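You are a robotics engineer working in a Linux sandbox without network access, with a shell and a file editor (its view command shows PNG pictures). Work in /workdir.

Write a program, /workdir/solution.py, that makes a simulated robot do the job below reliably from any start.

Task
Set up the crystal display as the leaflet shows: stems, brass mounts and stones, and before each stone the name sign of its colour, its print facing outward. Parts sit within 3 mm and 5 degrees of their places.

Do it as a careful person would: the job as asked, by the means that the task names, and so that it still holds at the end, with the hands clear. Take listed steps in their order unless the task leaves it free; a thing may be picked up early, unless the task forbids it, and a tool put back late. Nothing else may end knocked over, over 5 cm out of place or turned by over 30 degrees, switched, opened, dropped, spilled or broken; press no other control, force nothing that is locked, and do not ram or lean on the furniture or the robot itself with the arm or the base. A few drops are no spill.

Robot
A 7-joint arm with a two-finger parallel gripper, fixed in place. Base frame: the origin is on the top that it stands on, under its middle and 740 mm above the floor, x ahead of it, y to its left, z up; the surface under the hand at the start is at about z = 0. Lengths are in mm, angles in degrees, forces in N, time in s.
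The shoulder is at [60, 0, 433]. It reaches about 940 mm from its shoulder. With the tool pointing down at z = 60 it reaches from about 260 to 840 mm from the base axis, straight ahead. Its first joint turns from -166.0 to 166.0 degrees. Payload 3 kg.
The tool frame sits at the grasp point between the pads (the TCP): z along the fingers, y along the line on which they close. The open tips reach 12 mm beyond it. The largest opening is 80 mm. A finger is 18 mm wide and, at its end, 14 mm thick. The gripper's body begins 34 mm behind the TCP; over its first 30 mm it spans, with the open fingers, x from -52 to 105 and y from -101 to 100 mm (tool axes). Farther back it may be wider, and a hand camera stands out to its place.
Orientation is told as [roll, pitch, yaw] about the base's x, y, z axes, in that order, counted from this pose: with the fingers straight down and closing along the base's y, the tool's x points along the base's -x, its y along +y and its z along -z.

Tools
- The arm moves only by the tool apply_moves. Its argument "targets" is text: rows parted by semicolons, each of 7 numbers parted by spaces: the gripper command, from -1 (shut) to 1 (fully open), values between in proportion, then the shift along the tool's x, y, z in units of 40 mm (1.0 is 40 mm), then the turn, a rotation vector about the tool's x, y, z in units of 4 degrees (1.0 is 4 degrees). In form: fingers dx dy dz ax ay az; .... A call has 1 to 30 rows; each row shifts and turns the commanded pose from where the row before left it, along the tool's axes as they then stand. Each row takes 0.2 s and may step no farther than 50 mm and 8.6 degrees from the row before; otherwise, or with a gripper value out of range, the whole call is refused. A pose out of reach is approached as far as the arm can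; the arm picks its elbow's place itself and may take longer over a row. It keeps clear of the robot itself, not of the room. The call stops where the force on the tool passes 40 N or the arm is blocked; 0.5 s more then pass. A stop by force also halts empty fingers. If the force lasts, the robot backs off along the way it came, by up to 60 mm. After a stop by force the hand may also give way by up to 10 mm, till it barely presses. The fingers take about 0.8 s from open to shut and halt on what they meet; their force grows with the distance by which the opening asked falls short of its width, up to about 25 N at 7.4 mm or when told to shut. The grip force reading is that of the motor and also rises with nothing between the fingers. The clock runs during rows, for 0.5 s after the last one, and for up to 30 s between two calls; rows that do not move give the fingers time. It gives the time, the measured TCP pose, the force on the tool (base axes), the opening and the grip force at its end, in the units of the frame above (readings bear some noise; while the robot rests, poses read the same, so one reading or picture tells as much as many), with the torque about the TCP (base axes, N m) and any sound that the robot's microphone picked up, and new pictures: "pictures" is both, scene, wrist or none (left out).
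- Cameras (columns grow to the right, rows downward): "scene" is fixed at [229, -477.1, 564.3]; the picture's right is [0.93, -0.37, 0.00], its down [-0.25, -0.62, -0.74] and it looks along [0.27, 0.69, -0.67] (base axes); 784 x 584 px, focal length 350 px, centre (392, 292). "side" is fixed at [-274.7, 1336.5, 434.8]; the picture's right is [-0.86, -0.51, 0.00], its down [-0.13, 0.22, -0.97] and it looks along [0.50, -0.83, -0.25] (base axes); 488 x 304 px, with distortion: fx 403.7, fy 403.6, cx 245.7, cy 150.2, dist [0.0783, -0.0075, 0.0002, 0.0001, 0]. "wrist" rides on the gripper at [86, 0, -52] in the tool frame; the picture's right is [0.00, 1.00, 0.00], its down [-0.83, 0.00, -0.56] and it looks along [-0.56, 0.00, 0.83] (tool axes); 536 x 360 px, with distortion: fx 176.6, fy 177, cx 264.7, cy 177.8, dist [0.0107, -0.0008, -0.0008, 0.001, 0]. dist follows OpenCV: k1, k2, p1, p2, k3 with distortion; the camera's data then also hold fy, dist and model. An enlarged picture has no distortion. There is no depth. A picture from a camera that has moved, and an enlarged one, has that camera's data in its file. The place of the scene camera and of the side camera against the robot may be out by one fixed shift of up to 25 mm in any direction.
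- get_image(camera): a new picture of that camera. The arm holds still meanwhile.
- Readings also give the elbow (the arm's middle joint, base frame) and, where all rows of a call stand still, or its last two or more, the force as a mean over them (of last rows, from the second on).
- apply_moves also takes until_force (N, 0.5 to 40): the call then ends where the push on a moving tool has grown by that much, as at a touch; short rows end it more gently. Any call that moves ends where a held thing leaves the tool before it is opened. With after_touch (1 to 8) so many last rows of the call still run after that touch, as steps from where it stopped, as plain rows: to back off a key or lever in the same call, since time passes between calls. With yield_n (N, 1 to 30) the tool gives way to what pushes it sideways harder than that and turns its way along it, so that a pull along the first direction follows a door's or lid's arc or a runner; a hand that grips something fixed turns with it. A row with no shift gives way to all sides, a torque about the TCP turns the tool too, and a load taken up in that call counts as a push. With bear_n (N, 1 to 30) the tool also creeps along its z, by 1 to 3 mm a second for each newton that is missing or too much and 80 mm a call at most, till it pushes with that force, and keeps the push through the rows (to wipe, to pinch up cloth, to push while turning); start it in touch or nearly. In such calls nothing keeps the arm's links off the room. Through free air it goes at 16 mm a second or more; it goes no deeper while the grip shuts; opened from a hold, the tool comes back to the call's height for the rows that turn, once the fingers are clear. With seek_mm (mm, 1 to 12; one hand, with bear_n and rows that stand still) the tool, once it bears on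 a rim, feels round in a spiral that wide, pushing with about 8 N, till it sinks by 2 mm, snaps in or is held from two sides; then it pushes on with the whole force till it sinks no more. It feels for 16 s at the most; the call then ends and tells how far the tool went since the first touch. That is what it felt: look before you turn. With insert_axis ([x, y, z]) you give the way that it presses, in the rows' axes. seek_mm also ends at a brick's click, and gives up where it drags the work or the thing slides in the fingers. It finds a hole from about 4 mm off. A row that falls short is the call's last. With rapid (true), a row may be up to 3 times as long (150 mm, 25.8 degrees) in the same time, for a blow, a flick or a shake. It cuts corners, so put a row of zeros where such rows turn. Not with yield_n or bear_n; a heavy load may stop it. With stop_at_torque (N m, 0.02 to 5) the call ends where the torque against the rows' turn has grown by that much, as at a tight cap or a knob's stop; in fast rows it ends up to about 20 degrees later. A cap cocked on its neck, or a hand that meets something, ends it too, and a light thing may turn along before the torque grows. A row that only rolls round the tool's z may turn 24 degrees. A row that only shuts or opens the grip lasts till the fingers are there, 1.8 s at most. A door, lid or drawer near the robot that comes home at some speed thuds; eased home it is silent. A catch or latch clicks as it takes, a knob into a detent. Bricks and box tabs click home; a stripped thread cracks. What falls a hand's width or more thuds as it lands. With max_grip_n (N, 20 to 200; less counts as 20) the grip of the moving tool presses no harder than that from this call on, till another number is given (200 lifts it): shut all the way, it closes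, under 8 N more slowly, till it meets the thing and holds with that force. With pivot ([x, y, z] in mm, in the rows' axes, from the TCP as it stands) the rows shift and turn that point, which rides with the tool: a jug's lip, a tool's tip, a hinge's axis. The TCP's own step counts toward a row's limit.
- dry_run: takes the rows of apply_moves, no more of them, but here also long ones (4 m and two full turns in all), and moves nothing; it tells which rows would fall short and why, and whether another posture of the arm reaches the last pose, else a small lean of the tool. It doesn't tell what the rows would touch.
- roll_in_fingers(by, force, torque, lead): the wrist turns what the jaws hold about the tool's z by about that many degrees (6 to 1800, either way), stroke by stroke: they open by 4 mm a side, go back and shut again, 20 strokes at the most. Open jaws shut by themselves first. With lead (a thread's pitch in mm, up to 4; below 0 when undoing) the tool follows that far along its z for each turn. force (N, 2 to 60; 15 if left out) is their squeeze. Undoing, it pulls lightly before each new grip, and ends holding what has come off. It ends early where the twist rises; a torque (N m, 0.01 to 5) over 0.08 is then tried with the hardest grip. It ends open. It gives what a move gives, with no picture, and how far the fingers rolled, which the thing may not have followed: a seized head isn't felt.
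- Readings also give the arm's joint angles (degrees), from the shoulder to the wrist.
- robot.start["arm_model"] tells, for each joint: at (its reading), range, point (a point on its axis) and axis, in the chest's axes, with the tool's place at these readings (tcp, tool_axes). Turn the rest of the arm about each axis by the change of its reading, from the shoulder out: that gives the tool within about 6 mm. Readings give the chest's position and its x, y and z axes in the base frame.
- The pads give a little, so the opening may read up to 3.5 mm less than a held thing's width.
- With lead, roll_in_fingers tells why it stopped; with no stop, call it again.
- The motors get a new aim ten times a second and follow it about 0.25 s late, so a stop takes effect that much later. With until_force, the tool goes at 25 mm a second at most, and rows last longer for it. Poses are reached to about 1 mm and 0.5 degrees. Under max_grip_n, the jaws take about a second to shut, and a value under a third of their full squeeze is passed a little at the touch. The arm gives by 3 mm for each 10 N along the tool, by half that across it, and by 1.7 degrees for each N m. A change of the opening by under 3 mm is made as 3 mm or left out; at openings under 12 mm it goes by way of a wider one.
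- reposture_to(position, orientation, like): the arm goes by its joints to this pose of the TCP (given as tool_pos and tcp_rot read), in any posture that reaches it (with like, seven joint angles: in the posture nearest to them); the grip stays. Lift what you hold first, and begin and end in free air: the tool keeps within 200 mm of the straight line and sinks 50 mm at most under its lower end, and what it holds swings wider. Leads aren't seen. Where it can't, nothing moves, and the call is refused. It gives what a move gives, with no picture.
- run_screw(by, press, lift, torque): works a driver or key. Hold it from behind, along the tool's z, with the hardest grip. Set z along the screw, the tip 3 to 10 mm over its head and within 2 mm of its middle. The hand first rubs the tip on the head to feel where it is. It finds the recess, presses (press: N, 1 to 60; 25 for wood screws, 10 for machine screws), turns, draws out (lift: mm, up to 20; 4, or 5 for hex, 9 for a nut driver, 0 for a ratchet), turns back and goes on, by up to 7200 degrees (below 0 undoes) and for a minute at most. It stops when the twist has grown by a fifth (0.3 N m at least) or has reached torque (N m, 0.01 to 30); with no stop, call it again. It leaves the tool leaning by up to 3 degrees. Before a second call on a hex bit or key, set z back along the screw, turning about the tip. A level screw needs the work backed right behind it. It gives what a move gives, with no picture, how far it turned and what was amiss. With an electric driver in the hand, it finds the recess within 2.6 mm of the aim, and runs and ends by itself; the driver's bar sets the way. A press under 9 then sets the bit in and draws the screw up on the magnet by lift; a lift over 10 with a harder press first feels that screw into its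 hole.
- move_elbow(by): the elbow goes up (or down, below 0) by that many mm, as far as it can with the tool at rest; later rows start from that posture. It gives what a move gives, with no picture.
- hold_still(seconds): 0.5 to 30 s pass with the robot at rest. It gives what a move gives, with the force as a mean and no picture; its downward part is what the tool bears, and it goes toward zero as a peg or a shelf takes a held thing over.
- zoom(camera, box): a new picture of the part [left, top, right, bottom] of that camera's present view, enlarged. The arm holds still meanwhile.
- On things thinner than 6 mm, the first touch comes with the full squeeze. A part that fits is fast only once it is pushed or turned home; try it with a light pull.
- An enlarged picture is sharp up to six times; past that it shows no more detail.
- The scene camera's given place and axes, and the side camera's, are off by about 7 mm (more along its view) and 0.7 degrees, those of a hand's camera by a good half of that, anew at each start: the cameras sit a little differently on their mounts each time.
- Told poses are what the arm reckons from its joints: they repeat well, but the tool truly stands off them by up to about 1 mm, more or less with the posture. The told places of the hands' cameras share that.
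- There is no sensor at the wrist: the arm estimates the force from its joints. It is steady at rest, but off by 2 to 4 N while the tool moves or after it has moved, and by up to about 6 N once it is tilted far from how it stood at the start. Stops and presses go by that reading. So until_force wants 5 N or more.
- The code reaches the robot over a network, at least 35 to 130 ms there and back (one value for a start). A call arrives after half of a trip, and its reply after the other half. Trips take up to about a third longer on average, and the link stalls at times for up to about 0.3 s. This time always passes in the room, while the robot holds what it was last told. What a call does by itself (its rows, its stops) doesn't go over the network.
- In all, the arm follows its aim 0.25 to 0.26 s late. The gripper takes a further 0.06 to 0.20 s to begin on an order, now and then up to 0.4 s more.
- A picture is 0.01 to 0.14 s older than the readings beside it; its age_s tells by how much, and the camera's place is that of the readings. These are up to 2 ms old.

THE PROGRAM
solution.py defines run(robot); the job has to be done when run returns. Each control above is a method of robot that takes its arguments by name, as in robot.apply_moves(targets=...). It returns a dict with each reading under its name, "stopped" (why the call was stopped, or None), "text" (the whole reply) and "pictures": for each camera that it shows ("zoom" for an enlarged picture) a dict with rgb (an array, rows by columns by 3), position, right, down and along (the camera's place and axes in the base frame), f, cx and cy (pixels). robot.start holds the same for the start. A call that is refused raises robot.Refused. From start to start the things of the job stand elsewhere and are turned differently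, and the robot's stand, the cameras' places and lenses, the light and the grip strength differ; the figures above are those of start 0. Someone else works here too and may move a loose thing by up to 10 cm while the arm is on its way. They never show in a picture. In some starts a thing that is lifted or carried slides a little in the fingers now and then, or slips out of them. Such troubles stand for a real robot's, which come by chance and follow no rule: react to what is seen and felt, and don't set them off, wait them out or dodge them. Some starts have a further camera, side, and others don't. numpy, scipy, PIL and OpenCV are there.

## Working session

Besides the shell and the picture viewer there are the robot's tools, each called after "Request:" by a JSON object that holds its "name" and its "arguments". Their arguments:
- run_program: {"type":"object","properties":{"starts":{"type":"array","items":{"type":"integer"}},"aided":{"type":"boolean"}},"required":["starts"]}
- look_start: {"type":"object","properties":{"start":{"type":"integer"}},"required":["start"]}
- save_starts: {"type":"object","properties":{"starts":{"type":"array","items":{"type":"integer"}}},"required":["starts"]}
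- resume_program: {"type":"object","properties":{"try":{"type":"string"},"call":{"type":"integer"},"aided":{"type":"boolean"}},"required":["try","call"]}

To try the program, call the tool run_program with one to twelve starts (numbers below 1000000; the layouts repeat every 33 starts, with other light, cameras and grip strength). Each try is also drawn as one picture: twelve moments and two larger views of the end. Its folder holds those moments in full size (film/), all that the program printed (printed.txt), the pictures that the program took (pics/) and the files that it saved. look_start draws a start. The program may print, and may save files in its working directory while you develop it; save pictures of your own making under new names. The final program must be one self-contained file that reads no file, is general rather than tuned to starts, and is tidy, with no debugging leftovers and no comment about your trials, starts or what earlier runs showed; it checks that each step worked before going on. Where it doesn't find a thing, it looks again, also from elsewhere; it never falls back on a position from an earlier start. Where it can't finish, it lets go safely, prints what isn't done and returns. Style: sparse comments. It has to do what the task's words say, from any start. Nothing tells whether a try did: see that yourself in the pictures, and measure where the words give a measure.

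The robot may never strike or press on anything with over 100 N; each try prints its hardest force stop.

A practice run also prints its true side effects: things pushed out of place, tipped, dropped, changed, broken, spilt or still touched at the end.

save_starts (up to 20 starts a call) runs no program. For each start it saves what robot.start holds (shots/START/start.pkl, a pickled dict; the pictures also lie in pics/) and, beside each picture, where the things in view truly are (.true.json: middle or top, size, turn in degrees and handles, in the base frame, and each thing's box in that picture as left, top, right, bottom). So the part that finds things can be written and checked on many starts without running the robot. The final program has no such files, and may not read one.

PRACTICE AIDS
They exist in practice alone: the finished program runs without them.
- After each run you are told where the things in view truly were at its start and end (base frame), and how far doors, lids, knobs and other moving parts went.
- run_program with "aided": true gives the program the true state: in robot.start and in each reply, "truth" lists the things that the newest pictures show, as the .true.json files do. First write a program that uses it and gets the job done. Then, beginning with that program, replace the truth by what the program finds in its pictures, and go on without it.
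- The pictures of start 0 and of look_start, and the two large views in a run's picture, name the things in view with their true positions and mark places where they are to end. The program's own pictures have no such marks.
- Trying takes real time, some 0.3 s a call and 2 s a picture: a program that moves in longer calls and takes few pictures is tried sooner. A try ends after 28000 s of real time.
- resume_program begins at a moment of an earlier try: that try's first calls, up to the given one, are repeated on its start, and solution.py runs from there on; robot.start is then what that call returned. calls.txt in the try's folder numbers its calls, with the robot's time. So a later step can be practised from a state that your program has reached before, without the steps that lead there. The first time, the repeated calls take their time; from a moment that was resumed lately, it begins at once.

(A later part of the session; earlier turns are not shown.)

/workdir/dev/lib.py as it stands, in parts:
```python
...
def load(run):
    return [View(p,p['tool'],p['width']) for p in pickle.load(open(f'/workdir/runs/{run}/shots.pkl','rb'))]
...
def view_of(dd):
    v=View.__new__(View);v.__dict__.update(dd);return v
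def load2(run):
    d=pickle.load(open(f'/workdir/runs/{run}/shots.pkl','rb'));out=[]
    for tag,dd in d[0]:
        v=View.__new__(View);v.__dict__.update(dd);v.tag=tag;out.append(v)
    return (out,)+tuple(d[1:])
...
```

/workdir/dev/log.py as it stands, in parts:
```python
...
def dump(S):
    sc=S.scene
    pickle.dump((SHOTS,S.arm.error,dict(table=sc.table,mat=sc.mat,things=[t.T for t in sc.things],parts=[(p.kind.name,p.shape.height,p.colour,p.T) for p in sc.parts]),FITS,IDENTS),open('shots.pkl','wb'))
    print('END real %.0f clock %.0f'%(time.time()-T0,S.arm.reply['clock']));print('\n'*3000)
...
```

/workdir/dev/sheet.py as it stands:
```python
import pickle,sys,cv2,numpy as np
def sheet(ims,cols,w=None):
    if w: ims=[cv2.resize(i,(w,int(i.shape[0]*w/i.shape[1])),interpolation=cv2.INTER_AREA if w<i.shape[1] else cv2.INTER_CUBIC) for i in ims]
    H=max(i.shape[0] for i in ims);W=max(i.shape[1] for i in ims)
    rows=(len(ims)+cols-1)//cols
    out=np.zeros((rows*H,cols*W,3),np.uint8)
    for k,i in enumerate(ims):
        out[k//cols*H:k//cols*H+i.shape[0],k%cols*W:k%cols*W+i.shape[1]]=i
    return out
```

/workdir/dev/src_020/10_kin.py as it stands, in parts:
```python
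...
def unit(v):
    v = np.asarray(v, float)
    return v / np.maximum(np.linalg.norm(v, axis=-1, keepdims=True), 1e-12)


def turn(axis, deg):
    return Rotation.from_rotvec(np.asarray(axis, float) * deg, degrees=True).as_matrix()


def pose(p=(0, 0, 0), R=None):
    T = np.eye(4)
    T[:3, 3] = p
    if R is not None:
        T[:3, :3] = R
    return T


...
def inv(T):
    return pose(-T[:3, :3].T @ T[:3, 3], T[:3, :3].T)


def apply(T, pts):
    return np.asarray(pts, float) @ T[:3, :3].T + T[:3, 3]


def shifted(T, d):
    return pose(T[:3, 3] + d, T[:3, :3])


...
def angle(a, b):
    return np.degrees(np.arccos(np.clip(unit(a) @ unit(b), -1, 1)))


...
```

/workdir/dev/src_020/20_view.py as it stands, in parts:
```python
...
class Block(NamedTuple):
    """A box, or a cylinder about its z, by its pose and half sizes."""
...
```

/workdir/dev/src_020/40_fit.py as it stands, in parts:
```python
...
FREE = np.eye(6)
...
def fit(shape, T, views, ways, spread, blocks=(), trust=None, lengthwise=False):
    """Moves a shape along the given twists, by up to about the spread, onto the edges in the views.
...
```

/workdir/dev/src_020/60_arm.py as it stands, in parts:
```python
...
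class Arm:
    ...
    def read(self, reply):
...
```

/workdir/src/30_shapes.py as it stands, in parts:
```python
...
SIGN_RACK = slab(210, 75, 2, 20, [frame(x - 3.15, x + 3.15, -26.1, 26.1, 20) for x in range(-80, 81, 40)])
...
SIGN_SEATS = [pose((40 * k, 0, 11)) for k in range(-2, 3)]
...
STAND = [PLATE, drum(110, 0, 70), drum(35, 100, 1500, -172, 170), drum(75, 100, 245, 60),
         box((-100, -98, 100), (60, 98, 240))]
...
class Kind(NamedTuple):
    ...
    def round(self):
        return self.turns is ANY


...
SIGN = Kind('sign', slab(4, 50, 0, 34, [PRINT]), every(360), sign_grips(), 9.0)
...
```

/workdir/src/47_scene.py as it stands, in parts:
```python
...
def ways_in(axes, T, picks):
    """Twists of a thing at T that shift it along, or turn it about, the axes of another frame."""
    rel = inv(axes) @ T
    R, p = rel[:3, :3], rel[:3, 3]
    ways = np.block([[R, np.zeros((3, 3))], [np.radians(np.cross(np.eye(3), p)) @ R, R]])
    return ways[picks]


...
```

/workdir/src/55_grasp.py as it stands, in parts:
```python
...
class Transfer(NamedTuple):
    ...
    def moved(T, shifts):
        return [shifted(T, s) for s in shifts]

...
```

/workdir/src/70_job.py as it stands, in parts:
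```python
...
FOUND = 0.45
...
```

View /tmp/a.png

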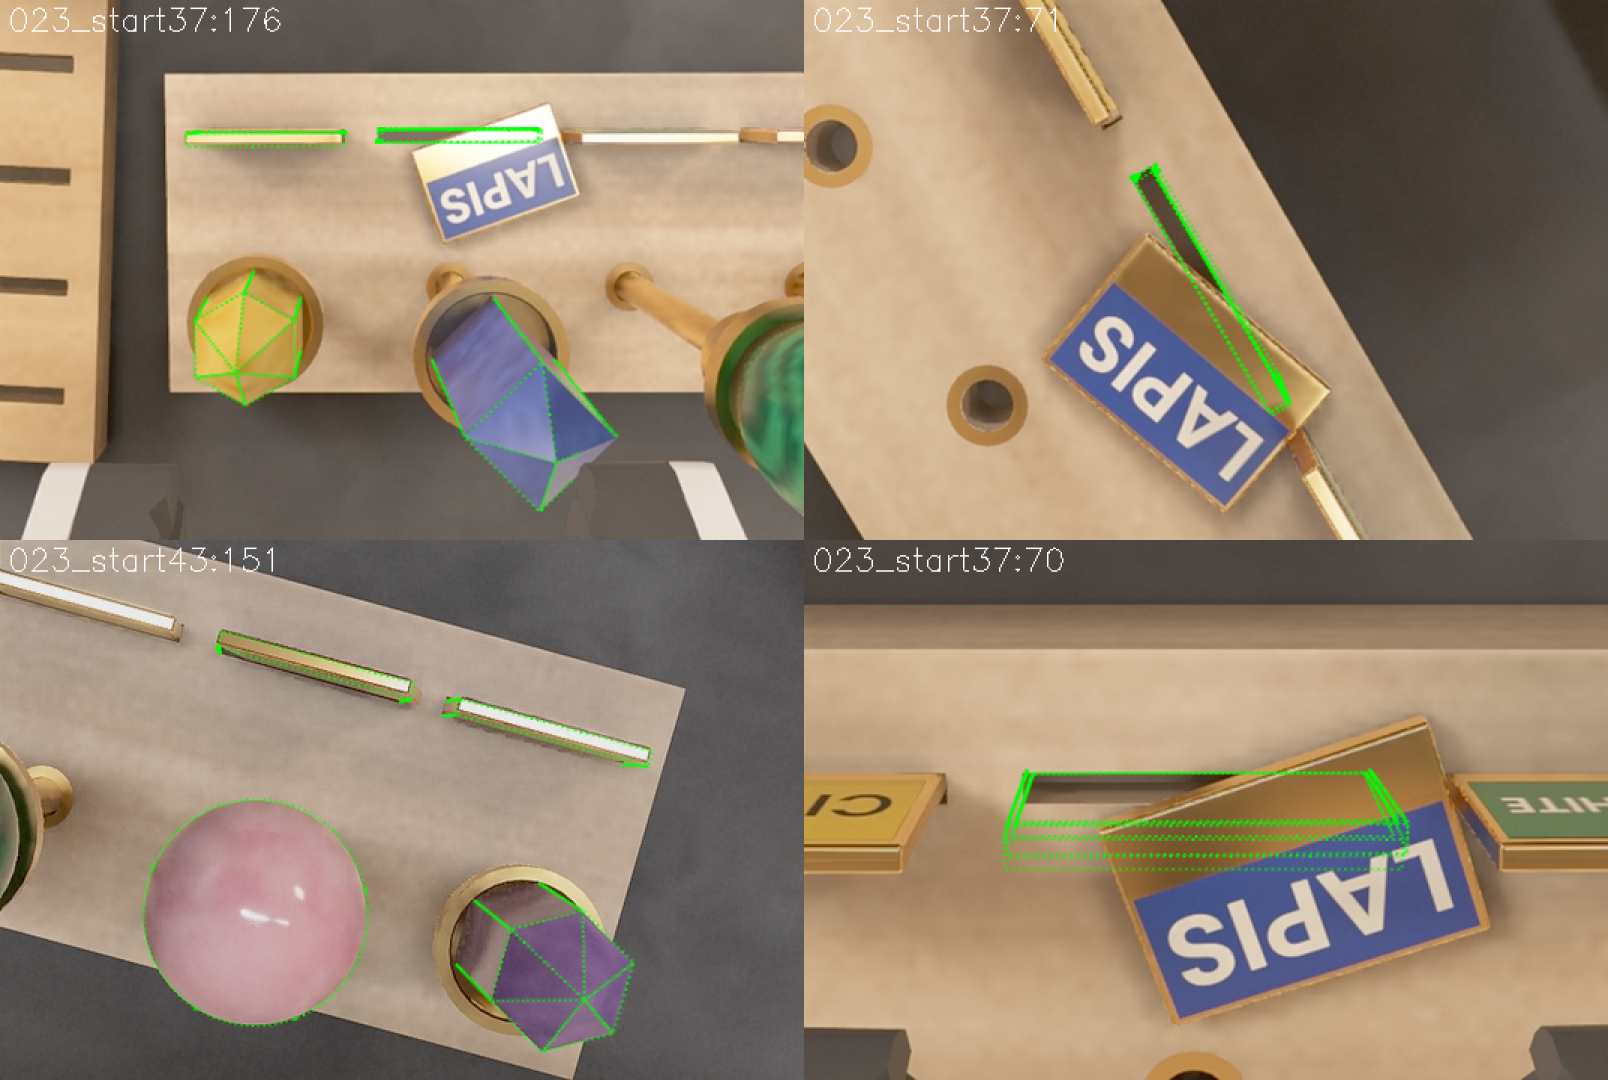

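```bash
cd /workdir; cat src/55_grasp.py
```

```text
# ---------------------------------------------------------------- choosing grasps

HOVER = 22.0


def for_hand(blocks):
    """The robot holds its hand a little off its own stand."""
    return [b.grown(8) if b is PLATE else b for b in blocks]


def shortfall(gap, enough):
    return np.maximum(0, 1 - gap / enough) ** 2


def within_reach(poses):
    wrist = poses[:, :3, 3] - 207 * poses[:, :3, 2]
    return np.linalg.norm(wrist - SHOULDER, axis=1) < 810


class Visit(NamedTuple):
    """How the tool takes or sets down a part; both ways lead from that spot out into free air."""
    cost: float
    turn: float
    at: np.ndarray
    empty: list
    loaded: list
    q_empty: np.ndarray
    q_loaded: np.ndarray


class Site:
    """A pose at which a part is taken or set down, among the things around it."""

    def __init__(self, scene, part, T, rise, margin, seat=None, avoid=()):
        self.kind, self.T, self.rise, self.margin, self.seat, self.avoid = part.kind, T, rise, margin, seat, avoid
        self.solid = scene.blocks(part) + scene.room
        self.blocks, self.low = for_hand(self.solid), [scene.low]
        self.own = [b.moved(T) for b in part.shape.blocks]
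        self.turned = np.array([T @ upright(0, 0, 0, t) for t in part.kind.turns])

    def drop(self, grip):
        return 0.0 if self.seat is None else grip.drop

    def screen(self, grip, helds):
        """Tool poses for each hold and each turn of the part, and what they cost the hand alone."""
        poses = (self.turned @ np.linalg.inv(helds)[:, None]).reshape(-1, 4, 4)
        poses[:, 2, 3] += self.drop(grip)
        tilt = np.degrees(np.arccos(np.clip(-poses[:, 2, 2], -1, 1)))
        costs = np.where((tilt < 72) & (abs(poses[:, 2, 1]) < 0.35) & within_reach(poses), (tilt / 42) ** 2, np.inf)
        costs += 6 * abs(poses[:, 2, 1])
        for T in self.avoid:
            costs[(abs(poses - T)[:, :3] < [0.2, 0.2, 0.2, 20]).all((1, 2))] += 4
        for balls, blocks, least, price in (
                (finger_balls(grip.width + 2 * self.margin), self.blocks, 0.8, lambda gap: 2 * shortfall(gap, 5)),
                (HAND_BALLS, self.blocks, 2.5, lambda gap: 3 * shortfall(gap, 10) + shortfall(gap, 30)),
                (HAND_BALLS, self.own * (self.seat is None), 1.5, lambda gap: 0)):
            i = np.isfinite(costs)
            gap = hand_gaps(poses[i], balls, blocks)
            costs[i] += np.where(gap > least, price(gap), np.inf)
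        return poses.reshape(len(helds), -1, 4, 4), costs.reshape(len(helds), -1)

    def leg(self, start, way, balls, load, blocks):
        """The end of a straight way out into free air, its least clearance and its length."""
        steps = np.arange(0, 230, 10.0)
        poses = np.array([shifted(start, way * s) for s in steps])
        gap, free = hand_gaps(poses, balls, blocks), hand_gaps(poses, balls, self.low)
        if load is not None:
            gap = np.minimum(gap, hand_gaps(poses, load, self.solid))
            free = np.minimum(free, hand_gaps(poses, load, self.low))
        passable = np.minimum.accumulate(gap) > 0.8
        k = np.argmax(np.minimum(np.minimum(gap, free), 22) * (steps > 10) - 0.03 * steps - 99 * ~passable)
        price = steps[k] / 300 + 2 * shortfall(min(gap[k], free[k]), 20) + 2 * shortfall(gap[:k + 1].min(), 6)
        return poses[k], price if passable[k] and gap[k] > 6 else np.inf

    def hidden(self, tool, held):
        """How much of the seat the camera can't see from a tool pose."""
        pts = self.seat + ring(12, 0, 8)
        eye = (tool @ CAMERA)[:3, 3]
        blocks = [b.moved(tool @ held) for b in self.kind.shape.blocks] + [b.grown(-1) for b in self.solid]
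        return np.any([b.hides(eye, pts) for b in blocks], 0).mean()

    def ways(self, at, held, grip):
        spread, shut = hand_balls(grip.width + 2 * self.margin), hand_balls(grip.width)
        pts = apply(held, self.kind.shape.points)
        depth = -pts[abs(pts[:, 0]) < max(abs(pts[:, 0]).min() + 1, 30), 2].min()
        back = shifted(at, -max(depth + 20, 12) * at[:3, 2])
        risen = shifted(at, (self.rise - self.drop(grip)) * Z)
        if min(hand_gaps(np.linspace(at, back, 6), spread, self.blocks).min(),
               hand_gaps(np.linspace(at, risen, 6), shut, self.blocks).min()) < 0.8:
            return None
        cost, paths = 0.0, []
        for start, balls, load, blocks in ((back, spread, None, self.blocks + self.own),
                                           (risen, shut, balls_of(self.kind.shape, held), self.blocks)):
            options = []
            for way in (Z, -at[:3, 2], unit(Z - at[:3, 2]))[:1 + 2 * (at[2, 2] > -0.995)]:
                end, price = self.leg(start, way, balls, load, blocks)
                if load is not None and self.seat is not None:
                    price += 3 * min(self.hidden(T, held) for T in (start, end)) ** 2
                options.append((price, [start, end]))
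            price, path = min(options, key=lambda o: o[0])
            cost, paths = cost + price, paths + [path]
        return (cost, paths) if cost < np.inf else None

    def visit(self, grip, held, start=None, limit=np.inf):
        """The best way to hold the part here, with the part at the pose held in the tool."""
        (poses,), (costs,) = self.screen(grip, held[None])
        ranked = []
        for i in np.nonzero(costs < limit)[0]:
            found = best_postures([poses[i]], self.solid, start)
            if found:
                ranked.append((costs[i] + found[0][0], i))
        best, tried = None, 0
        for floor, i in sorted(ranked):
            if floor > (best.cost if best else limit) or tried == 4:
                break
            ways = self.ways(poses[i], held, grip)
            if not ways:
                continue
            price, (empty, loaded) = ways
            chain = [poses[i]] + empty + empty[:1] + [poses[i]] + loaded
            for effort, trail in best_postures(chain, self.solid, start):
                tried += 1
                if not best or costs[i] + price + effort < best.cost:
                    best = Visit(costs[i] + price + effort, self.kind.turns[i], poses[i], empty, loaded,
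                                 trail[2], trail[-1])
        return best

    def hold(self, grip, tilt):
        """The part's pose in the tool, which keeps its fingertips off the top that the part lies on."""
        held, lean = grip.held(tilt), lean_of(self.T)
        if lean < 30:
            return held
        slant = np.radians(np.sign(tilt) * (abs(tilt) - lean))
        up = np.array([np.sin(slant), 0, -np.cos(slant)])
        above = apply(self.T, grip.spot)[2] - apply(self.T, self.kind.shape.points)[:, 2].min()
        sunk = (apply(held, grip.spot) - [[9, 0, 12], [-9, 0, 12]]) @ up
        return shifted(held, -up * max(0.0, sunk.max() + 1.5 - above))


class Transfer(NamedTuple):
    cost: float
    grip: Grip
    held: np.ndarray
    take: Visit
    leave: Visit


def plan_transfer(source, target, start=None, patience=25):
    """The best grasp that serves at both sites; the awkward ones are tried only if the plain ones serve badly."""
    best, tilts = None, np.arange(-175, 180, 5)
    tilts = tilts[(abs(abs(tilts) - lean_of(source.T)) < 72) & (abs(abs(tilts) - lean_of(target.T)) < 72)]
    for plain in (True, False):
        options = []
        for grip in source.kind.grips:
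            some = tilts[((tilts % 10 == 0) & (grip.cost < 2)) == plain]
            if len(some) and not (best and grip.cost > best.cost - 1.5):
                helds = np.array([source.hold(grip, tilt) for tilt in some])
                first, second = (site.screen(grip, helds)[1].min(1) for site in (source, target))
                options += [(grip.cost + a + b, b, grip, held) for a, b, held in zip(first, second, helds)
                            if a + b < np.inf]
        for floor, rest, grip, held in sorted(options, key=lambda o: o[0])[:patience * (1 if plain else 3)]:
            limit = best.cost - grip.cost - 0.4 if best else np.inf
            if best and floor > best.cost - 1.2:
                break
            take = source.visit(grip, held, start, limit - rest - 0.4)
            leave = take and target.visit(grip, held, take.q_loaded, limit - take.cost)
            if leave and (not best or grip.cost + take.cost + leave.cost < best.cost):
                best = Transfer(grip.cost + take.cost + leave.cost, grip, held, take, leave)
        if best and best.cost < 5.5:
            break
    return best


def roominess(scene, part, pts):
    """How free and how easy to reach some spots on the mat are."""
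    blocks = scene.blocks(part) + [b.grown(25) for b in scene.base.blocks]
    room = np.min([b.distance(pts * [1, 1, 0] + z * Z) for b in blocks for z in (15, 85)], 0)
    reach = abs(np.linalg.norm(pts[:, :2] - SHOULDER[:2], axis=1) - 470)
    return np.where(scene.on_mat(pts, 70), np.minimum(room, 130), -90) - 0.5 * np.maximum(reach - 90, 0)


def pressed(part):
    """Signs and stems are drawn along under the fingertips; other parts are pushed from the side."""
    return part.kind.name in ('sign', 'stem')


def touches(scene, part, rng, count=12000):
    """Random tool poses with the shut fingers at a part, ways to go from there, and the spots that touch."""
    square = np.radians([yaw_of(t.T) for t in scene.things] + [np.degrees(np.arctan2(*part.T[1::-1, 2]))])
    headings = np.where(rng.random((2, count)) < 0.4, rng.uniform(0, 2 * np.pi, (2, count)),
                        rng.choice(square, (2, count)) + np.pi / 2 * rng.integers(0, 4, (2, count)))
    tilts = np.radians(rng.choice([0, 0, 0, 15, -15, 30, -30, 42, -42, 55, -55], count))
    poses, ways = np.tile(np.eye(4), (count, 1, 1)), about_z(headings[1])[:, :, 0]
    poses[:, :3, :3] = about_z(headings[0]) @ Rotation.from_rotvec(np.outer(tilts, Y)).as_matrix() @ DOWN
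    tips = np.c_[np.where(tilts, -9 * np.sign(tilts), rng.uniform(-7, 7, count)), rng.uniform(-11, 11, count),
                 np.full(count, 12.0)]
    balls = rng.choice(balls_of(part.shape, part.T), count)
    if pressed(part):
        poses[:, :3, 3] = balls[:, :3] + balls[:, 3:] * Z - np.einsum('nij,nj->ni', poses[:, :3, :3], tips)
        return poses, ways, tips
    poses[:, :3, 3] = balls[:, :3] - 22 * ways + rng.uniform(-10, 10, (count, 3))
    poses[:, 2, 3] = part.points[:, 2].min() + 1.5 + 12 * np.cos(tilts) + 9 * abs(np.sin(tilts))
    ahead = poses.copy()
    ahead[:, :3, 3] += 10 * ways
    before, after = (hand_gaps(p, finger_balls(0), part.blocks) for p in (poses, ahead))
    return [a[(before > 2) & (after < -2)] for a in (poses, ways, tips)]


def plan_push(scene, part, start, rng, far):
    """Joints to begin at and the tool poses of a stroke by which shut fingers move a part: far, or to more room."""
    solid, balls, load = scene.blocks(part) + scene.room, hand_balls(0), balls_of(part.shape, part.T)
    blocks, steps = for_hand(solid), np.r_[0:20:4, 20:161:10].astype(float)
    poses, ways, tips = touches(scene, part, rng)
    clear, options = hand_gaps(poses, balls, blocks), []

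    def moved(T, shifts):
        return [shifted(T, s) for s in shifts]

    i = np.nonzero((clear > 1.2) & (hand_gaps(poses, HAND_BALLS, part.blocks) > 2))[0]
    for k in i[:500]:
        T, shifts = poses[k], np.outer(steps, ways[k])
        axis = part.T[:3, 2]
        lag = (shifts - np.outer(shifts @ axis, axis)) / 2 * (part.kind.name == 'stem')
        free = ((hand_gaps(moved(T, shifts), balls, blocks) > 1.2)
                & (hand_gaps(moved(pose(2 * Z), shifts - lag), load, solid) > -1.5)
                & (abs(tips[k] - 12 * Z - lag @ T[:3, :3]) < [10.5, 14.5, 0.7]).all(1))
        room = roominess(scene, part, part.middle + shifts - lag)
        gain = room - room[0] + steps * far
        merits = np.where(np.minimum.accumulate(free) & (gain > 1.5), gain - 0.02 * steps, -np.inf)
        aside = abs(np.cross(ways[k], part.middle - T[:3, 3])[2]) * (0.05 if pressed(part) else 1)
        options.append((merits.max() + min(clear[k], 3) - aside - angle(T[:3, 2], -Z) / 15,
                        T, shifted(T, shifts[merits.argmax()])))
    lifts = np.outer(np.arange(0, 81, 10.0), Z)
    for merit, first, last in sorted(options, key=lambda o: -o[0])[:150]:
        if merit > -np.inf and min(hand_gaps(moved(T, lifts), balls, blocks).min() for T in (first, last)) > 1.2:
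            stroke = [shifted(first, lifts[-1]), first, last, shifted(last, lifts[-1])]
            for _, trail in best_postures(stroke[::-1], solid, start):
                return trail[-1], stroke
    return None, None


def plan_view(scene, pts, distance, start, balls, wish):
    """A posture from which the camera sees some points from about that far; wish prices the line of sight."""
    middle, blocks = pts.mean(0), scene.blocks() + scene.room
    options = []
    for yaw, tilt, scale in itertools.product(every(30), (-30, -10, 10, 30), (1, 1.35, 1.8)):
        R = turn(Z, yaw) @ turn(Y, tilt) @ DOWN
        for slant in (38, 20):
            sight = R @ turn(Y, -slant) @ Z
            T = pose(middle - sight * distance * scale - R @ CAMERA[:3, 3], R)
            options.append((wish(sight) + 3 * (scale - 1) + 0.4 * (slant < 30), T))
    poses = np.array([T for _, T in options])
    fine = within_reach(poses) & (hand_gaps(poses, balls, for_hand(blocks) + [scene.low]) > 22)
    best = np.inf, None
    for cost, T in sorted((o for o, ok in zip(options, fine) if ok), key=lambda o: o[0]):
        if cost > best[0] - 0.3:
            break
        eye = (T @ CAMERA)[:3, 3]
        cost += 8 * np.any([b.grown(-1).hides(eye, pts) for b in blocks], 0).mean()
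        if cost < best[0] - 0.3:
            for effort, trail in best_postures([T], blocks, start):
                best = min(best, (cost + effort, trail[0]), key=lambda b: b[0])
    return best[1]


def along(way, within=15):
    return lambda sight: (angle(sight, way) / within) ** 2


def unlike(sights):
    return lambda sight: (angle(sight, -Z) / 50) ** 2 + 12 * sum(shortfall(angle(sight, s), 55) for s in sights)


def facing(normal):
    return lambda sight: 25 * shortfall(-sight @ normal, 0.6) + (angle(sight, -Z) / 90) ** 2
```

```bash
cd /workdir; cat dev/lib.py | head -60; cat src/30_shapes.py | sed -n 95,213p
```

```text
import sys,glob,time,json; sys.path.insert(0,'/workdir/dev')
from sheet import *
for _f in sorted(glob.glob('/workdir/src/*.py')): exec(compile(open(_f).read(),_f,'exec'))
np.set_printoptions(suppress=True,precision=2,linewidth=160)
def load(run):
    return [View(p,p['tool'],p['width']) for p in pickle.load(open(f'/workdir/runs/{run}/shots.pkl','rb'))]
def bright(v,k=1):
    im=cv2.resize(v.rgb[...,::-1],None,fx=k,fy=k,interpolation=cv2.INTER_CUBIC)
    return (255*(im/255.)**.6).astype('u1')
def draw(im,v,shape,T,k=1,col=(0,255,0),blocks=()):
    e=Edges(shape,T,v,blocks)
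    for u in e.uv: cv2.circle(im,tuple(np.round(((u+.5)*k-.5)*16).astype(int)),8*(k>1)+4,col,-1,cv2.LINE_AA,4)
import functools
View.smooth=functools.cached_property(lambda v:cv2.GaussianBlur(v.rgb.astype(np.float32),(0,0),.7));View.smooth.__set_name__(View,'smooth')
def view_of(dd):
    v=View.__new__(View);v.__dict__.update(dd);return v
def load2(run):
    d=pickle.load(open(f'/workdir/runs/{run}/shots.pkl','rb'));out=[]
    for tag,dd in d[0]:
        v=View.__new__(View);v.__dict__.update(dd);v.tag=tag;out.append(v)
    return (out,)+tuple(d[1:])
def truth(st):
    tr={}
    for f in glob.glob(f'/workdir/shots/{st%33}/pics/*.true.json'):
        for t in json.load(open(f))['things']: tr[tuple(t['centre'])]=t
    return list(tr.values())
def tile(ims,cols,size=(536,360),out='/tmp/a.png'):
    ims=[cv2.resize(i,size,interpolation=cv2.INTER_AREA) for i in ims];ims+=[ims[0]*0]*(-len(ims)%cols)
    cv2.imwrite(out,np.vstack([np.hstack(ims[k:k+cols]) for k in range(0,len(ims),cols)]))
DESIGN=[('purple',60),('pink',90),('green',120),('blue',90),('yellow',60)]
def world(st):
    sc=st if isinstance(st,dict) else pickle.load(open('/workdir/dev/worlds.pkl','rb'))[st];S=Scene.__new__(Scene);S.table=sc['table'];S.mat=sc['mat']
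    S.things=[Thing(s,T) for s,T in zip((LEAFLET,BASE,STEM_RACK,SIGN_RACK),sc['things'])];S.leaflet,S.base,S.stem_rack,S.sign_rack=S.things;S.parts=[]
    S.room=[under(0),box((MAT_HALF[0]+12,-2000,0),(2000,2000,2000)).moved(S.table)]
    for k,h,c,T in sc['parts']:
        kind={'sign':SIGN,'mount':MOUNT,'stem':STEMS.get(int(h)),'stone':STONES.get(c)}[k];hold={'sign':S.sign_rack,'stem':S.stem_rack}.get(k)
        t=Thing(kind.shape,T,kind,c,hold);t.T=T;S.parts.append(t)
    return S
def topview(S,extra=(),k=0.55,c=(330,-20),size=(640,420)):
    im=np.full((size[1],size[0],3),40,'u1');P=lambda p:np.int32(np.c_[size[0]/2-(p[:,1]-c[1])*k,size[1]/2-(p[:,0]-c[0])*k])
    cv2.polylines(im,[P(apply(S.table,frame(-378,378,-578,578,0)))],True,(90,130,170))
    for b in S.blocks():
        pts=apply(b.T,ring(b.half[0],0,16)) if b.round else corners(b)
        cv2.polylines(im,[cv2.convexHull(P(pts))],True,(200,200,200) if any(b is s for s in STAND) else (80,200,255))
    for T,balls,col in extra:
        for q,r in zip(P(apply(T,balls[:,:3])),balls[:,3]): cv2.circle(im,tuple(map(int,q)),int(r*k),col)
    return im


def prism(sides, shoulder, height):
    return Shape([lathe([(15.35, 0), (14.55, shoulder), (0, height)], sides)], [drum(15.3, 0, height)])


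def egg(radius, middle, half, taper):
    a = np.radians(np.arange(-48, 90, 9.2))
    profile = np.c_[radius * np.cos(a) * (1 - taper * np.sin(a)), middle + half * np.sin(a)]
    bodies = [lathe(list(profile) + [(0, middle + half)], 40), lathe([(15.1, 0), (15.1, 5.7)], 40)]
    return Shape(bodies, [drum(radius + 0.3, 6, middle + half), drum(15.2, 0, 6)], crease=0)


# The base's frame: x from its front to its back, y to the left, origin under the middle.
BASE_TOP = 32.0
HOLE_X, SLOT_X = 18.0, -34.0
PLACES = 62.0 * np.arange(2, -3, -1)
BASE = slab(110, 320, 2, BASE_TOP,
            [ring(r, BASE_TOP, 24, HOLE_X, y) for y in PLACES for r in (5.2, 8.5)]
            + [frame(SLOT_X - 2.3, SLOT_X + 2.3, y - 25.3, y + 25.3, BASE_TOP) for y in PLACES])
STEM_RACK = slab(60, 250, 2, 37, [ring(6.3, 37, 24, 0, y) for y in range(-100, 101, 50)])
SIGN_RACK = slab(210, 75, 2, 20, [frame(x - 3.15, x + 3.15, -26.1, 26.1, 20) for x in range(-80, 81, 40)])
STEM_SEATS = [pose((0, 50 * k, 12)) for k in range(-2, 3)]
SIGN_SEATS = [pose((40 * k, 0, 11)) for k in range(-2, 3)]

MAT_HALF = np.array([378.0, 578.5])
MAT = slab(*2 * MAT_HALF, 0, 0.2)

SHEET_WIDTH, SHEET_HEIGHT, SHEET_LEAN = 424.0, 304.0, 29.5
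SHEET = pose(R=turn(Y, SHEET_LEAN - 90))
LEAFLET = Shape([apply(SHEET, corners(box((0, -SHEET_WIDTH / 2, -1), (SHEET_HEIGHT, SHEET_WIDTH / 2, 0))))],
                [box((0, -SHEET_WIDTH / 2, -120), (SHEET_HEIGHT, SHEET_WIDTH / 2, 0)).moved(SHEET)])
LEAFLET_FOOT = box((0, -210, 0), (190, 210, 3))

PLATE = box((-200, -135, 70), (150, 215, 100))
COVERED = box((-200, -105, -50), (120, 185, 100))
STAND = [PLATE, drum(110, 0, 70), drum(35, 100, 1500, -172, 170), drum(75, 100, 245, 60),
         box((-100, -98, 100), (60, 98, 240))]


class Grip(NamedTuple):
    """Where the fingers close: their turn about the part's axis, the spot on the part and its width there.

    The spot lies at pad (across, along) on the fingers; with a drop the part is let go that far above its seat.
    With a roll of 90 degrees they close along the axis."""
    yaw: float
    height: float
    width: float
    cost: float = 0.0
    aside: float = 0.0
    pad: tuple = (0, 0)
    drop: float = 0.0
    roll: float = 0.0

    @property
    def spot(self):
        return turn(Z, self.yaw) @ [self.aside, 0, self.height]

    def held(self, tilt):
        """The part's pose in the tool, which leans by the tilt about its closing line."""
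        R = turn(Z, self.yaw) @ turn(X, self.roll) @ turn(Y, tilt) @ DOWN
        return inv(pose(self.spot - R @ [self.pad[0], 0, self.pad[1]], R))


class Kind(NamedTuple):
    """A sort of part: its shape, the turns that leave it the same, its grips and how deep it sits in its seat."""
    name: str
    shape: Shape
    turns: np.ndarray
    grips: list
    depth: float

    @property
    def round(self):
        return self.turns is ANY


def every(step):
    return np.arange(0, 360, step, dtype=float)


def with_tips(*grips):
    """The grips, also with the part nearer to the fingers' tips and corners."""
    return [g._replace(pad=pad, cost=g.cost + cost) for g in grips
            for pad, cost in (((0, 0), 0), ((0, 6), 1), ((5, 7), 3), ((-5, 7), 3))]


def sign_grips():
    faces = with_tips(*[Grip(90, 28, 4, 2 * (aside != 0), aside) for aside in (0, -17, 17)])
    ends = [Grip(0, 28, 50, 2.5), Grip(0, 28, 50, 4, pad=(0, 12), drop=9), Grip(0, 6, 50, 5),
            Grip(0, 17, 34, 4, roll=90)]
    return [g._replace(yaw=g.yaw + flip) for g in faces + ends for flip in (0, 180)]


def crystal(sides, shoulder, height, grip):
    grips = [Grip(45, grip, 20.9)] if sides == 4 else [Grip(0, grip, 25.6), Grip(90, grip, 29.4, 2.5)]
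    return Kind('stone', prism(sides, shoulder, height), every(360 / sides), with_tips(*grips), 6.0)


ANY = every(15)
PRINT = np.array([[-2.0, 24, 11], [-2, -24, 11], [-2, -24, 33], [-2, 24, 33]])
SIGN = Kind('sign', slab(4, 50, 0, 34, [PRINT]), every(360), sign_grips(), 9.0)
STEM_LENGTHS = (60, 60, 90, 90, 120)
STEM_GRIPS = {22: 0, 14: 0.3, 5: 1.5, 34: 2.5, 50: 3}
STEMS = {n: Kind('stem', stem_shape(n), ANY, [Grip(0, n - h, 10, c) for h, c in STEM_GRIPS.items() if n - h > 30], 18.0)
         for n in set(STEM_LENGTHS)}
MOUNT = Kind('mount', Shape([lathe([(12, 14), (19.5, 20), (19.5, 26.2)]), lathe([(12, 0), (12, 14)])],
                            [drum(19.5, 18, 26.2), drum(12, 0, 18)], [ring(16.5, 26.2), ring(5.3, 0, 24)[::-1]]),
             ANY, with_tips(Grip(0, 23, 39)) + [Grip(0, 5, 24, 5, pad=(0, 8))], 12.0)
STONES = {
    'purple': crystal(6, 48, 66, 37),
    'pink': Kind('stone', egg(21.7, 22, 21.6, 0), ANY, with_tips(Grip(0, 23, 43)), 6.0),
    'green': Kind('stone', egg(20, 27, 30.7, 0.077), ANY, with_tips(Grip(0, 27, 40)), 6.0),
    'blue': crystal(4, 58, 70, 42),
    'yellow': crystal(6, 32, 52, 24),
}
LOOSE = [(MOUNT, None)] + [(kind, colour) for colour, kind in STONES.items()]
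INVENTORY = LOOSE + LOOSE[:1] * 4 + [(SIGN, colour) for colour in STONES] + [(STEMS[n], None) for n in STEM_LENGTHS]
HUES = {'purple': 280, 'pink': 352, 'green': 140, 'blue': 226, 'yellow': 42}
```

```bash
cd /workdir; cat > dev/t40.py <<'E'
from lib import *
import random,collections
# verification cases: (kind name, shape, home, view, blocks)
cases=[]
for r in sorted(glob.glob('runs/023_*'))+sorted(glob.glob('runs/020_*'))[:4]:
    r=r.split('/')[1]
    try: V,err,sc,F=load2(r)[:4]
    except Exception as e: print(r,e);continue
    lines=open(f'runs/{r}/printed.txt').read().split('\n');ns=set()
    for a,b in zip(lines,lines[1:]):
        if b.startswith('SITS') and 'fit#' in a: ns.add(int(a.split('#')[1].split()[0]))
    for f in F:
        if f[1]=='measure' and len(f[5])==3 and f[0] in ns:
            v=V[f[0]];d=dict(v.__dict__);d['T']=f[9];d['eye']=f[9][:3,3];d.pop('smooth',None)
            cases.append((r,f[0],f[2],f[3],d,f[8]))
print(len(cases),collections.Counter(c[2][:5] for c in cases))
random.seed(0);random.shuffle(cases)
keep=[];cnt=collections.Counter()
for c in cases:
    if cnt[c[2][:5]]<(150 if c[2][:4]=='SIGN' else 90 if c[2][:5]=='STONE' else 50): keep.append(c);cnt[c[2][:5]]+=1
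pickle.dump(keep,open('/tmp/verify.pkl','wb'))
E
python dev/t40.py; ls -la /tmp/verify.pkl
cat > dev/t41.py <<'E'
from lib import *
import collections
from multiprocessing import Pool
cases=pickle.load(open('/tmp/verify.pkl','rb'))
def about(p,axis,a): return pose(p)@pose(R=turn(np.array(axis,float),a))@pose(-np.array(p,float))
FAULTS={'SIGN.':{'tilt+':about((0,25,0),X,-11),'tilt-':about((0,-25,0),X,11),'up4':pose(4*Z),'up9':pose(9*Z)},
 'STEMS':{'up6':pose(6*Z),'up18':pose(18*Z),'lx':about((0,0,10),X,6),'ly':about((0,0,10),Y,6)},
 'MOUNT':{'up5':pose(5*Z),'up12':pose(12*Z),'lx':about((0,0,6),X,8),'ly':about((0,0,6),Y,8)},
 'STONE':{'rx':pose((0,2,0))@about((0,-15,0),X,11),'ry':pose((2,0,0))@about((-15,0,0),Y,-11),'rx-':pose((0,-2,0))@about((0,15,0),X,-11),'ry-':pose((-2,0,0))@about((15,0,0),Y,11)}}
exec(open(sys.argv[1]).read())
def one(c):
    r,n,name,home,d,blocks=c;v=view_of(d);shape=eval(name);blocks=[Block(*b) for b in blocks]
    sight=unit(apply(home,shape.middle)-v.eye)
    obl=abs(sight@home[:3,0])>.35 if name[:4]=='SIGN' else angle(sight,-Z)>25
    out={'true':judge(shape,home,v,blocks)}
    for k,D in FAULTS[name[:5]].items():
        h=home@inv(D)
        out[k]=judge(shape,h,v,[b for b in blocks])
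    return name[:5],obl,out,(r,n,name)
if __name__=='__main__':
    res=Pool(2).map(one,[c for c in cases if len(sys.argv)<3 or c[2][:4] in sys.argv[2]],4)
    g=collections.defaultdict(list)
    for k,o,out,w in res: g[k,o].append(out)
    for k in sorted(g): print(k,len(g[k]),{f:'%.2f'%np.mean([o[f][0] for o in g[k]]) for f in g[k][0]},'true score',np.percentile([o['true'][1] for o in g[k]],[0,5,25,50]).round(2))
    print([(w,o['true']) for k,ob,o,w in res if ob and not o['true'][0]][:12])
    pickle.dump(res,open('/tmp/vres.pkl','wb'))
E
cat > /tmp/j0.py <<'E'
def judge(shape,home,v,blocks):
    best = fit(shape, home, [v], FREE[:3], (2, 2, 1), blocks, (0.6, 0.6, 0.2))
    if best.score < 0.62:
        foot = pose(home[:3, 3] * [1, 1, 0] + 20 * Z)
        T = fit(shape, home, [v], ways_in(foot, home, [3, 4]), (5, 5), blocks).T
        found = fit(shape, T, [v], FREE, (2, 2, 2, 4, 4, 4), blocks, (1, 1, 1, 2, 2, 2))
        if found.score > best.score + 0.12: best = found
    off=apply(best.T,shape.middle)-apply(home,shape.middle)
    return bool(best.score > FOUND and np.linalg.norm(off) < 2.3 and angle(best.T[:3,2],home[:3,2]) < 3.5),round(best.score,2)
E
time python dev/t41.py /tmp/j0.py
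```

```text
535 Counter({'SIGN.': 170, 'STONE': 157, 'STEMS': 134, 'MOUNT': 74})
-rw-r--r-- 1 agent agent 150757797 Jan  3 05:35 /tmp/verify.pkl
('MOUNT', np.False_) 18 {'true': '1.00', 'up5': '0.22', 'up12': '0.11', 'lx': '0.17', 'ly': '0.06'} true score [0.68 0.69 0.74 0.79]
('MOUNT', np.True_) 32 {'true': '1.00', 'up5': '0.00', 'up12': '0.00', 'lx': '0.00', 'ly': '0.00'} true score [0.6  0.62 0.68 0.72]
('SIGN.', np.False_) 143 {'true': '0.99', 'tilt+': '0.59', 'tilt-': '0.59', 'up4': '0.99', 'up9': '0.92'} true score [0.49 0.56 0.64 0.71]
('SIGN.', np.True_) 7 {'true': '1.00', 'tilt+': '0.14', 'tilt-': '0.00', 'up4': '0.57', 'up9': '0.71'} true score [0.5  0.52 0.59 0.63]
('STEMS', np.False_) 25 {'true': '1.00', 'up6': '0.88', 'up18': '0.72', 'lx': '0.00', 'ly': '0.04'} true score [0.63 0.65 0.7  0.72]
('STEMS', np.True_) 25 {'true': '1.00', 'up6': '0.72', 'up18': '0.64', 'lx': '0.04', 'ly': '0.00'} true score [0.56 0.59 0.71 0.74]
('STONE', np.False_) 30 {'true': '0.97', 'rx': '0.13', 'ry': '0.23', 'rx-': '0.13', 'ry-': '0.10'} true score [0.49 0.53 0.6  0.68]
('STONE', np.True_) 60 {'true': '0.98', 'rx': '0.10', 'ry': '0.15', 'rx-': '0.12', 'ry-': '0.12'} true score [0.58 0.64 0.69 0.73]
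[(('023_start40', 309, 'STONES["green"].shape'), (False, np.float64(0.68)))]
real	2m12.909s
user	4m22.012s
sys	0m0.625s
```

```bash
cd /workdir; cat > dev/t42.py <<'E'
from lib import *
cases=[c for c in pickle.load(open('/tmp/verify.pkl','rb')) if c[2][:4]!='SIGN' or abs(unit(c[3][:3,3]+17*Z-c[4]['eye'])@c[3][:3,0])>.35]
for r in sorted(glob.glob('runs/023_*'))+sorted(glob.glob('runs/020_*')):
    r=r.split('/')[1]
    try: V,err,sc,F=load2(r)[:4]
    except Exception as e: continue
    f=[f for f in F if f[1]=='see_rack' and f[2]=='SIGN_RACK'][0]
    v=V[f[0]];d=dict(v.__dict__);d['T']=f[9];d['eye']=f[9][:3,3]
    homes=[f[4]@s for s in SIGN_SEATS]
    for k,h in enumerate(homes):
        blocks=[tuple(b.moved(f[4])) for b in SIGN_RACK.blocks]+[tuple(b.moved(o)) for j,o in enumerate(homes) if j!=k for b in SIGN.shape.blocks]+[tuple(b) for b in STAND]
        cases.append((r,f[0],'SIGN.shape',h,d,blocks))
pickle.dump(cases,open('/tmp/verify.pkl','wb'));print(len(cases))
E
python dev/t42.py; grep -n "def ways_in" -A8 src/*.py
cat > /tmp/j1.py <<'E'
def judge(shape,home,v,blocks):
    best = fit(shape, home, [v], FREE[:3], (2, 2, 1), blocks, (0.6, 0.6, 0.2),True)
    high = fit(shape, shifted(home,6*Z), [v], FREE[[0,1,2,3]], (1, 2, 4,12), blocks, (0.6,1,3,8),True)
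    s=best.score
    if high.score>best.score+0.04: best=high
    if best.score < 0.62:
        foot = pose(home[:3, 3] * [1, 1, 0] + 20 * Z)
        T = fit(shape, home, [v], ways_in(foot, home, [3, 4]), (5, 5), blocks).T
        found = fit(shape, T, [v], FREE, (2, 2, 2, 4, 4, 4), blocks, (1, 1, 1, 2, 2, 2))
        if found.score > best.score + 0.12: best = found
    off=apply(best.T,shape.middle)-apply(home,shape.middle)
    return bool(best.score > FOUND and np.linalg.norm(off) < 2.3 and angle(best.T[:3,2],home[:3,2]) < 3.5),round(best.score,2),round(s,2),off.round(1)
E
time python dev/t41.py /tmp/j0.py SIGN;time python dev/t41.py /tmp/j1.py SIGN
```

```text
272
src/47_scene.py:72:def ways_in(axes, T, picks):
src/47_scene.py-73-    """Twists of a thing at T that shift it along, or turn it about, the axes of another frame."""
src/47_scene.py-74-    rel = inv(axes) @ T
src/47_scene.py-75-    R, p = rel[:3, :3], rel[:3, 3]
src/47_scene.py-76-    ways = np.block([[R, np.zeros((3, 3))], [np.radians(np.cross(np.eye(3), p)) @ R, R]])
src/47_scene.py-77-    return ways[picks]
src/47_scene.py-78-
src/47_scene.py-79-
src/47_scene.py-80-def level_ways(shape, T):
('SIGN.', np.False_) 2 {'true': '1.00', 'tilt+': '0.50', 'tilt-': '1.00', 'up4': '0.50', 'up9': '1.00'} true score [0.68 0.68 0.68 0.68]
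('SIGN.', np.True_) 80 {'true': '0.99', 'tilt+': '0.03', 'tilt-': '0.00', 'up4': '0.25', 'up9': '0.57'} true score [0.5  0.54 0.6  0.64]
[(('023_start45', 14, 'SIGN.shape'), (False, np.float64(0.64)))]
('SIGN.', np.False_) 2 {'true': '1.00', 'tilt+': '0.00', 'tilt-': '0.00', 'up4': '0.00', 'up9': '0.00'} true score [0.67 0.67 0.68 0.7 ]
('SIGN.', np.True_) 80 {'true': '1.00', 'tilt+': '0.00', 'tilt-': '0.00', 'up4': '0.11', 'up9': '0.09'} true score [0.51 0.54 0.61 0.64]
[]
real	0m16.061s
user	0m30.952s
sys	0m0.198s

real	0m18.529s
user	0m35.930s
sys	0m0.179s
```

```bash
cd /workdir; time python dev/t41.py /tmp/j1.py STEM,MOUN,STON; grep -n -E '^(TAKE|PUT|FEEL|NOTSITS|Trouble|Not done|SEARCH|FORGET|PUSH|RESCUE|DIG|IDENT|NOTICE|END)' runs/023_start42/printed.txt | sed -E 's/\([^ ]*, .*\) tilt/tilt/; s/  +/ /g' | cut -c1-110 | awk 'NR>45' | head -90
```

```text
('MOUNT', np.False_) 18 {'true': '1.00', 'up5': '0.00', 'up12': '0.00', 'lx': '0.00', 'ly': '0.06'} true score [0.7  0.71 0.76 0.78]
('MOUNT', np.True_) 32 {'true': '1.00', 'up5': '0.00', 'up12': '0.00', 'lx': '0.00', 'ly': '0.00'} true score [0.59 0.63 0.68 0.72]
('STEMS', np.False_) 25 {'true': '1.00', 'up6': '0.00', 'up18': '0.40', 'lx': '0.00', 'ly': '0.04'} true score [0.65 0.7  0.75 0.77]
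('STEMS', np.True_) 25 {'true': '1.00', 'up6': '0.00', 'up18': '0.24', 'lx': '0.04', 'ly': '0.00'} true score [0.6  0.66 0.75 0.78]
('STONE', np.False_) 30 {'true': '0.93', 'rx': '0.10', 'ry': '0.20', 'rx-': '0.10', 'ry-': '0.07'} true score [0.48 0.58 0.66 0.7 ]
('STONE', np.True_) 60 {'true': '0.93', 'rx': '0.00', 'ry': '0.08', 'rx-': '0.02', 'ry-': '0.03'} true score [0.63 0.68 0.71 0.76]
[(('020_start47', 712, 'STONES["purple"].shape'), (False, np.float64(0.7), np.float64(0.63), array([0.8, 0.7, 5.6]))), (('023_start46', 143, 'STONES["green"].shape'), (False, np.float64(0.73), np.float64(0.68), array([-0.4, -1.8, -1.5]))), (('023_start38', 163, 'STONES["green"].shape'), (False, np.float64(0.77), np.float64(0.72), array([-0.7, -1.9,  1.2]))), (('023_start40', 308, 'STONES["blue"].shape'), (False, np.float64(0.69), np.float64(0.69), array([-2.3,  0.3, -0.2])))]
1387:TAKE pink sign [ 343. -411. 10.] cost 8.7 tilt 35/35 lean 0 t=1784
1400:PUT pink sign [ 195.9 -118.1 23.2] on block t=1803
1423:FEEL pink sign True [-0.19 0.18 -2.94] toolx [-0. 0.8] pecks 1
1432:TAKE yellow sign [ 223. -404. 10.] cost 1.3 tilt 0/0 lean 0 t=1822
1443:PUT yellow sign [ 196.4 -304.3 23.3] on block t=1839
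1458:FEEL yellow sign True [-0.34 -0.48 -3.95] toolx [0. 1.] pecks 1
1466:TAKE blue sign [ 303. -409. 10.] cost 2.0 tilt 10/10 lean 0 t=1854
1479:PUT blue sign [ 195.9 -242. 23.1] on block t=1870
1499:FEEL blue sign True [-0.04 -0.16 -1.77] toolx [-0. 1.] pecks 1
1508:TAKE purple sign [ 262. -407. 10.] cost 11.3 tilt 30/30 lean 0 t=1885
1519:PUT purple sign [195.9 -55.9 23. ] on block t=1903
1587:FEEL purple sign False [ 0.75 -0.18 30.43] toolx [-0.9 0. ] pecks 6
1713:FEEL purple sign False [-0.63 0.26 34.15] toolx [-0.9 0. ] pecks 14
1715:Trouble: the purple sign does not go in
1716:PUT purple sign [196. -55.8 22.8] on block t=2161
1776:FEEL purple sign False [ 0.32 0.55 27.25] toolx [-0.9 0. ] pecks 6
1908:FEEL purple sign False [-0.24 -0.25 27.95] toolx [-0.9 0. ] pecks 14
1910:Trouble: the purple sign does not go in
1911:PUT purple sign [ 263.7 -406.3 10.5] on block t=2410
1934:FEEL purple sign True [ 0.05 0.15 -3.6 ] toolx [-0.9 0.1] pecks 1
1942:TAKE purple sign [ 262. -406. 11.] cost 10.6 tilt 30/30 lean 0 t=2434
1953:PUT purple sign [196. -55.9 22.6] on block t=2448
1954:Trouble: the purple sign sits too awkwardly in the fingers
1955:PUT purple sign [196. -55.9 22.6] on block t=2448
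1956:Trouble: the purple sign sits too awkwardly in the fingers
1957:PUT purple sign [ 263.4 -406.2 10.4] on block t=2448
1974:FEEL purple sign True [-0.49 0.02 -3.52] toolx [-0.9 0.1] pecks 1
1983:TAKE purple sign [ 262. -406. 10.] cost 10.6 tilt 30/30 lean 0 t=2463
1994:PUT purple sign [196. -55.9 22.6] on block t=2477
2057:FEEL purple sign False [ 1.45 0.31 31.21] toolx [-0.9 0. ] pecks 6
2190:FEEL purple sign False [ 0.26 0.57 37.25] toolx [-0.9 0. ] pecks 14
2192:Trouble: the purple sign does not go in
2193:PUT purple sign [196.1 -55.9 22.7] on block t=2734
2259:FEEL purple sign False [ 0.49 -0.56 30.98] toolx [-0.9 0. ] pecks 6
2390:FEEL purple sign False [-0.45 -0.03 33.58] toolx [-0.9 0. ] pecks 14
2392:Trouble: the purple sign does not go in
2393:PUT purple sign [ 263. -406.1 10.3] on block t=2983
2416:FEEL purple sign True [-0.06 0.06 -3.13] toolx [-0.9 0.1] pecks 1
2424:TAKE purple sign [ 262. -406. 10.] cost 10.6 tilt 30/30 lean 0 t=3007
2435:PUT purple sign [196.1 -56. 22.8] on block t=3022
2497:FEEL purple sign False [ 0.24 -0.19 28.36] toolx [-0.9 -0. ] pecks 6
2622:FEEL purple sign False [-0.47 0.36 27.87] toolx [-0.9 -0. ] pecks 14
2624:Trouble: the purple sign does not go in
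2625:PUT purple sign [196.3 -56.1 22.9] on block t=3278
2685:FEEL purple sign False [-0.1 -0.35 26.77] toolx [-0.9 -0. ] pecks 6
2810:FEEL purple sign False [-0.56 0.27 30.42] toolx [-0.9 -0. ] pecks 14
2812:Trouble: the purple sign does not go in
2813:PUT purple sign [ 263.1 -406.3 9.9] on block t=3526
2832:FEEL purple sign True [ 0.33 0.07 -3.67] toolx [-0.9 0.1] pecks 1
2840:TAKE purple sign [ 263. -406. 11.] cost 10.6 tilt 30/30 lean 0 t=3548
2851:PUT purple sign [196.2 -56. 22.6] on block t=3562
2914:FEEL purple sign False [ 0.15 0.48 27.66] toolx [-0.9 -0. ] pecks 6
3040:FEEL purple sign False [-0.52 0.33 28.61] toolx [-0.9 0. ] pecks 14
3042:Trouble: the purple sign does not go in
3043:PUT purple sign [196.3 -56. 22.6] on block t=3813
3103:FEEL purple sign False [-0.37 -0.5 24.11] toolx [-0.9 0. ] pecks 6
3194:FEEL purple sign True [ 0.85 -0.79 -1.8 ] toolx [-0.9 -0. ] pecks 10
3205:TAKE 120 mm stem [336. 230. 12.] cost 2.4 tilt 30/30 lean 0 t=3992
3219:PUT 120 mm stem [ 248.3 -179.9 13.6] on block t=4015
3242:FEEL 120 mm stem True [ 0.07 -0.34 -3.35] toolx [-0.6 0.6] pecks 1
3251:TAKE 90 mm stem [352. 31. 12.] cost 1.5 tilt 20/20 lean 0 t=4034
3264:PUT 90 mm stem [ 248.2 -242.3 14.1] on block t=4050
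3287:FEEL 90 mm stem True [-0.3 0.17 -3.78] toolx [-0.7 0.7] pecks 1
3296:TAKE 90 mm stem [340. 180. 12.] cost 3.3 tilt 40/40 lean 0 t=4070
3310:PUT 90 mm stem [ 247.7 -117.7 13.9] on block t=4096
3329:FEEL 90 mm stem True [ 0.43 0.16 -3.07] toolx [-0.7 -0.2] pecks 1
3338:TAKE 60 mm stem [348. 80. 12.] cost 2.1 tilt 10/10 lean 0 t=4112
3352:PUT 60 mm stem [ 248.2 -304.1 14. ] on block t=4128
3373:FEEL 60 mm stem True [-0.17 -0.1 -2.79] toolx [-0.7 0.7] pecks 1
3382:TAKE 60 mm stem [344. 130. 12.] cost 3.5 tilt 40/40 lean 0 t=4148
3393:PUT 60 mm stem [247.7 -56. 14.1] on block t=4169
3407:FEEL 60 mm stem True [ 0.22 0.06 -2.84] toolx [-0.7 -0.2] pecks 1
3415:TAKE mount [206. 49. 0.] cost 5.3 tilt 39/40 lean 0 t=4183
3426:PUT mount [248.4 -55.9 61.8] on 60 mm stem t=4199
3449:FEEL mount True [-0.37 -0.27 -2.85] toolx [-0.8 0. ] pecks 1
3458:TAKE mount [177. 166. 0.] cost 6.6 tilt 40/40 lean 0 t=4213
3471:PUT mount [ 248.5 -303.6 62.1] on 60 mm stem t=4233
3502:FEEL mount True [-0.87 -0.09 -3.07] toolx [0. 0.8] pecks 1
3511:TAKE mount [373. 299. 0.] cost 3.5 tilt 29/30 lean 0 t=4255
3523:PUT mount [ 248.3 -118.1 92.1] on 90 mm stem t=4283
3545:FEEL mount True [ 0.24 -0.13 -3.06] toolx [-0.9 0. ] pecks 1
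3554:TAKE mount [555. 221. 0.] cost 2.3 tilt 9/10 lean 0 t=4298
3566:PUT mount [ 248.3 -241.9 92.1] on 90 mm stem t=4319
3591:FEEL mount True [-0.29 0.25 -3.45] toolx [ 0.7 -0.7] pecks 1
3600:TAKE mount [304. 344. 0.] cost 2.8 tilt 19/20 lean 0 t=4342
3611:PUT mount [ 248.1 -179.7 122. ] on 120 mm stem t=4368
3629:FEEL mount True [ 0.59 0.04 -3.35] toolx [ 0.7 -0.7] pecks 1
3637:TAKE purple stone [ 128. -535. 0.] cost 5.1 tilt 39/40 lean 0 t=4385
3649:PUT purple stone [247.6 -55.7 81.6] on mount t=4411
3676:FEEL purple stone True [ 0.17 0.62 -3.21] toolx [-0.8 0. ] pecks 1
real	2m2.486s
user	4m1.600s
sys	0m0.566s
```

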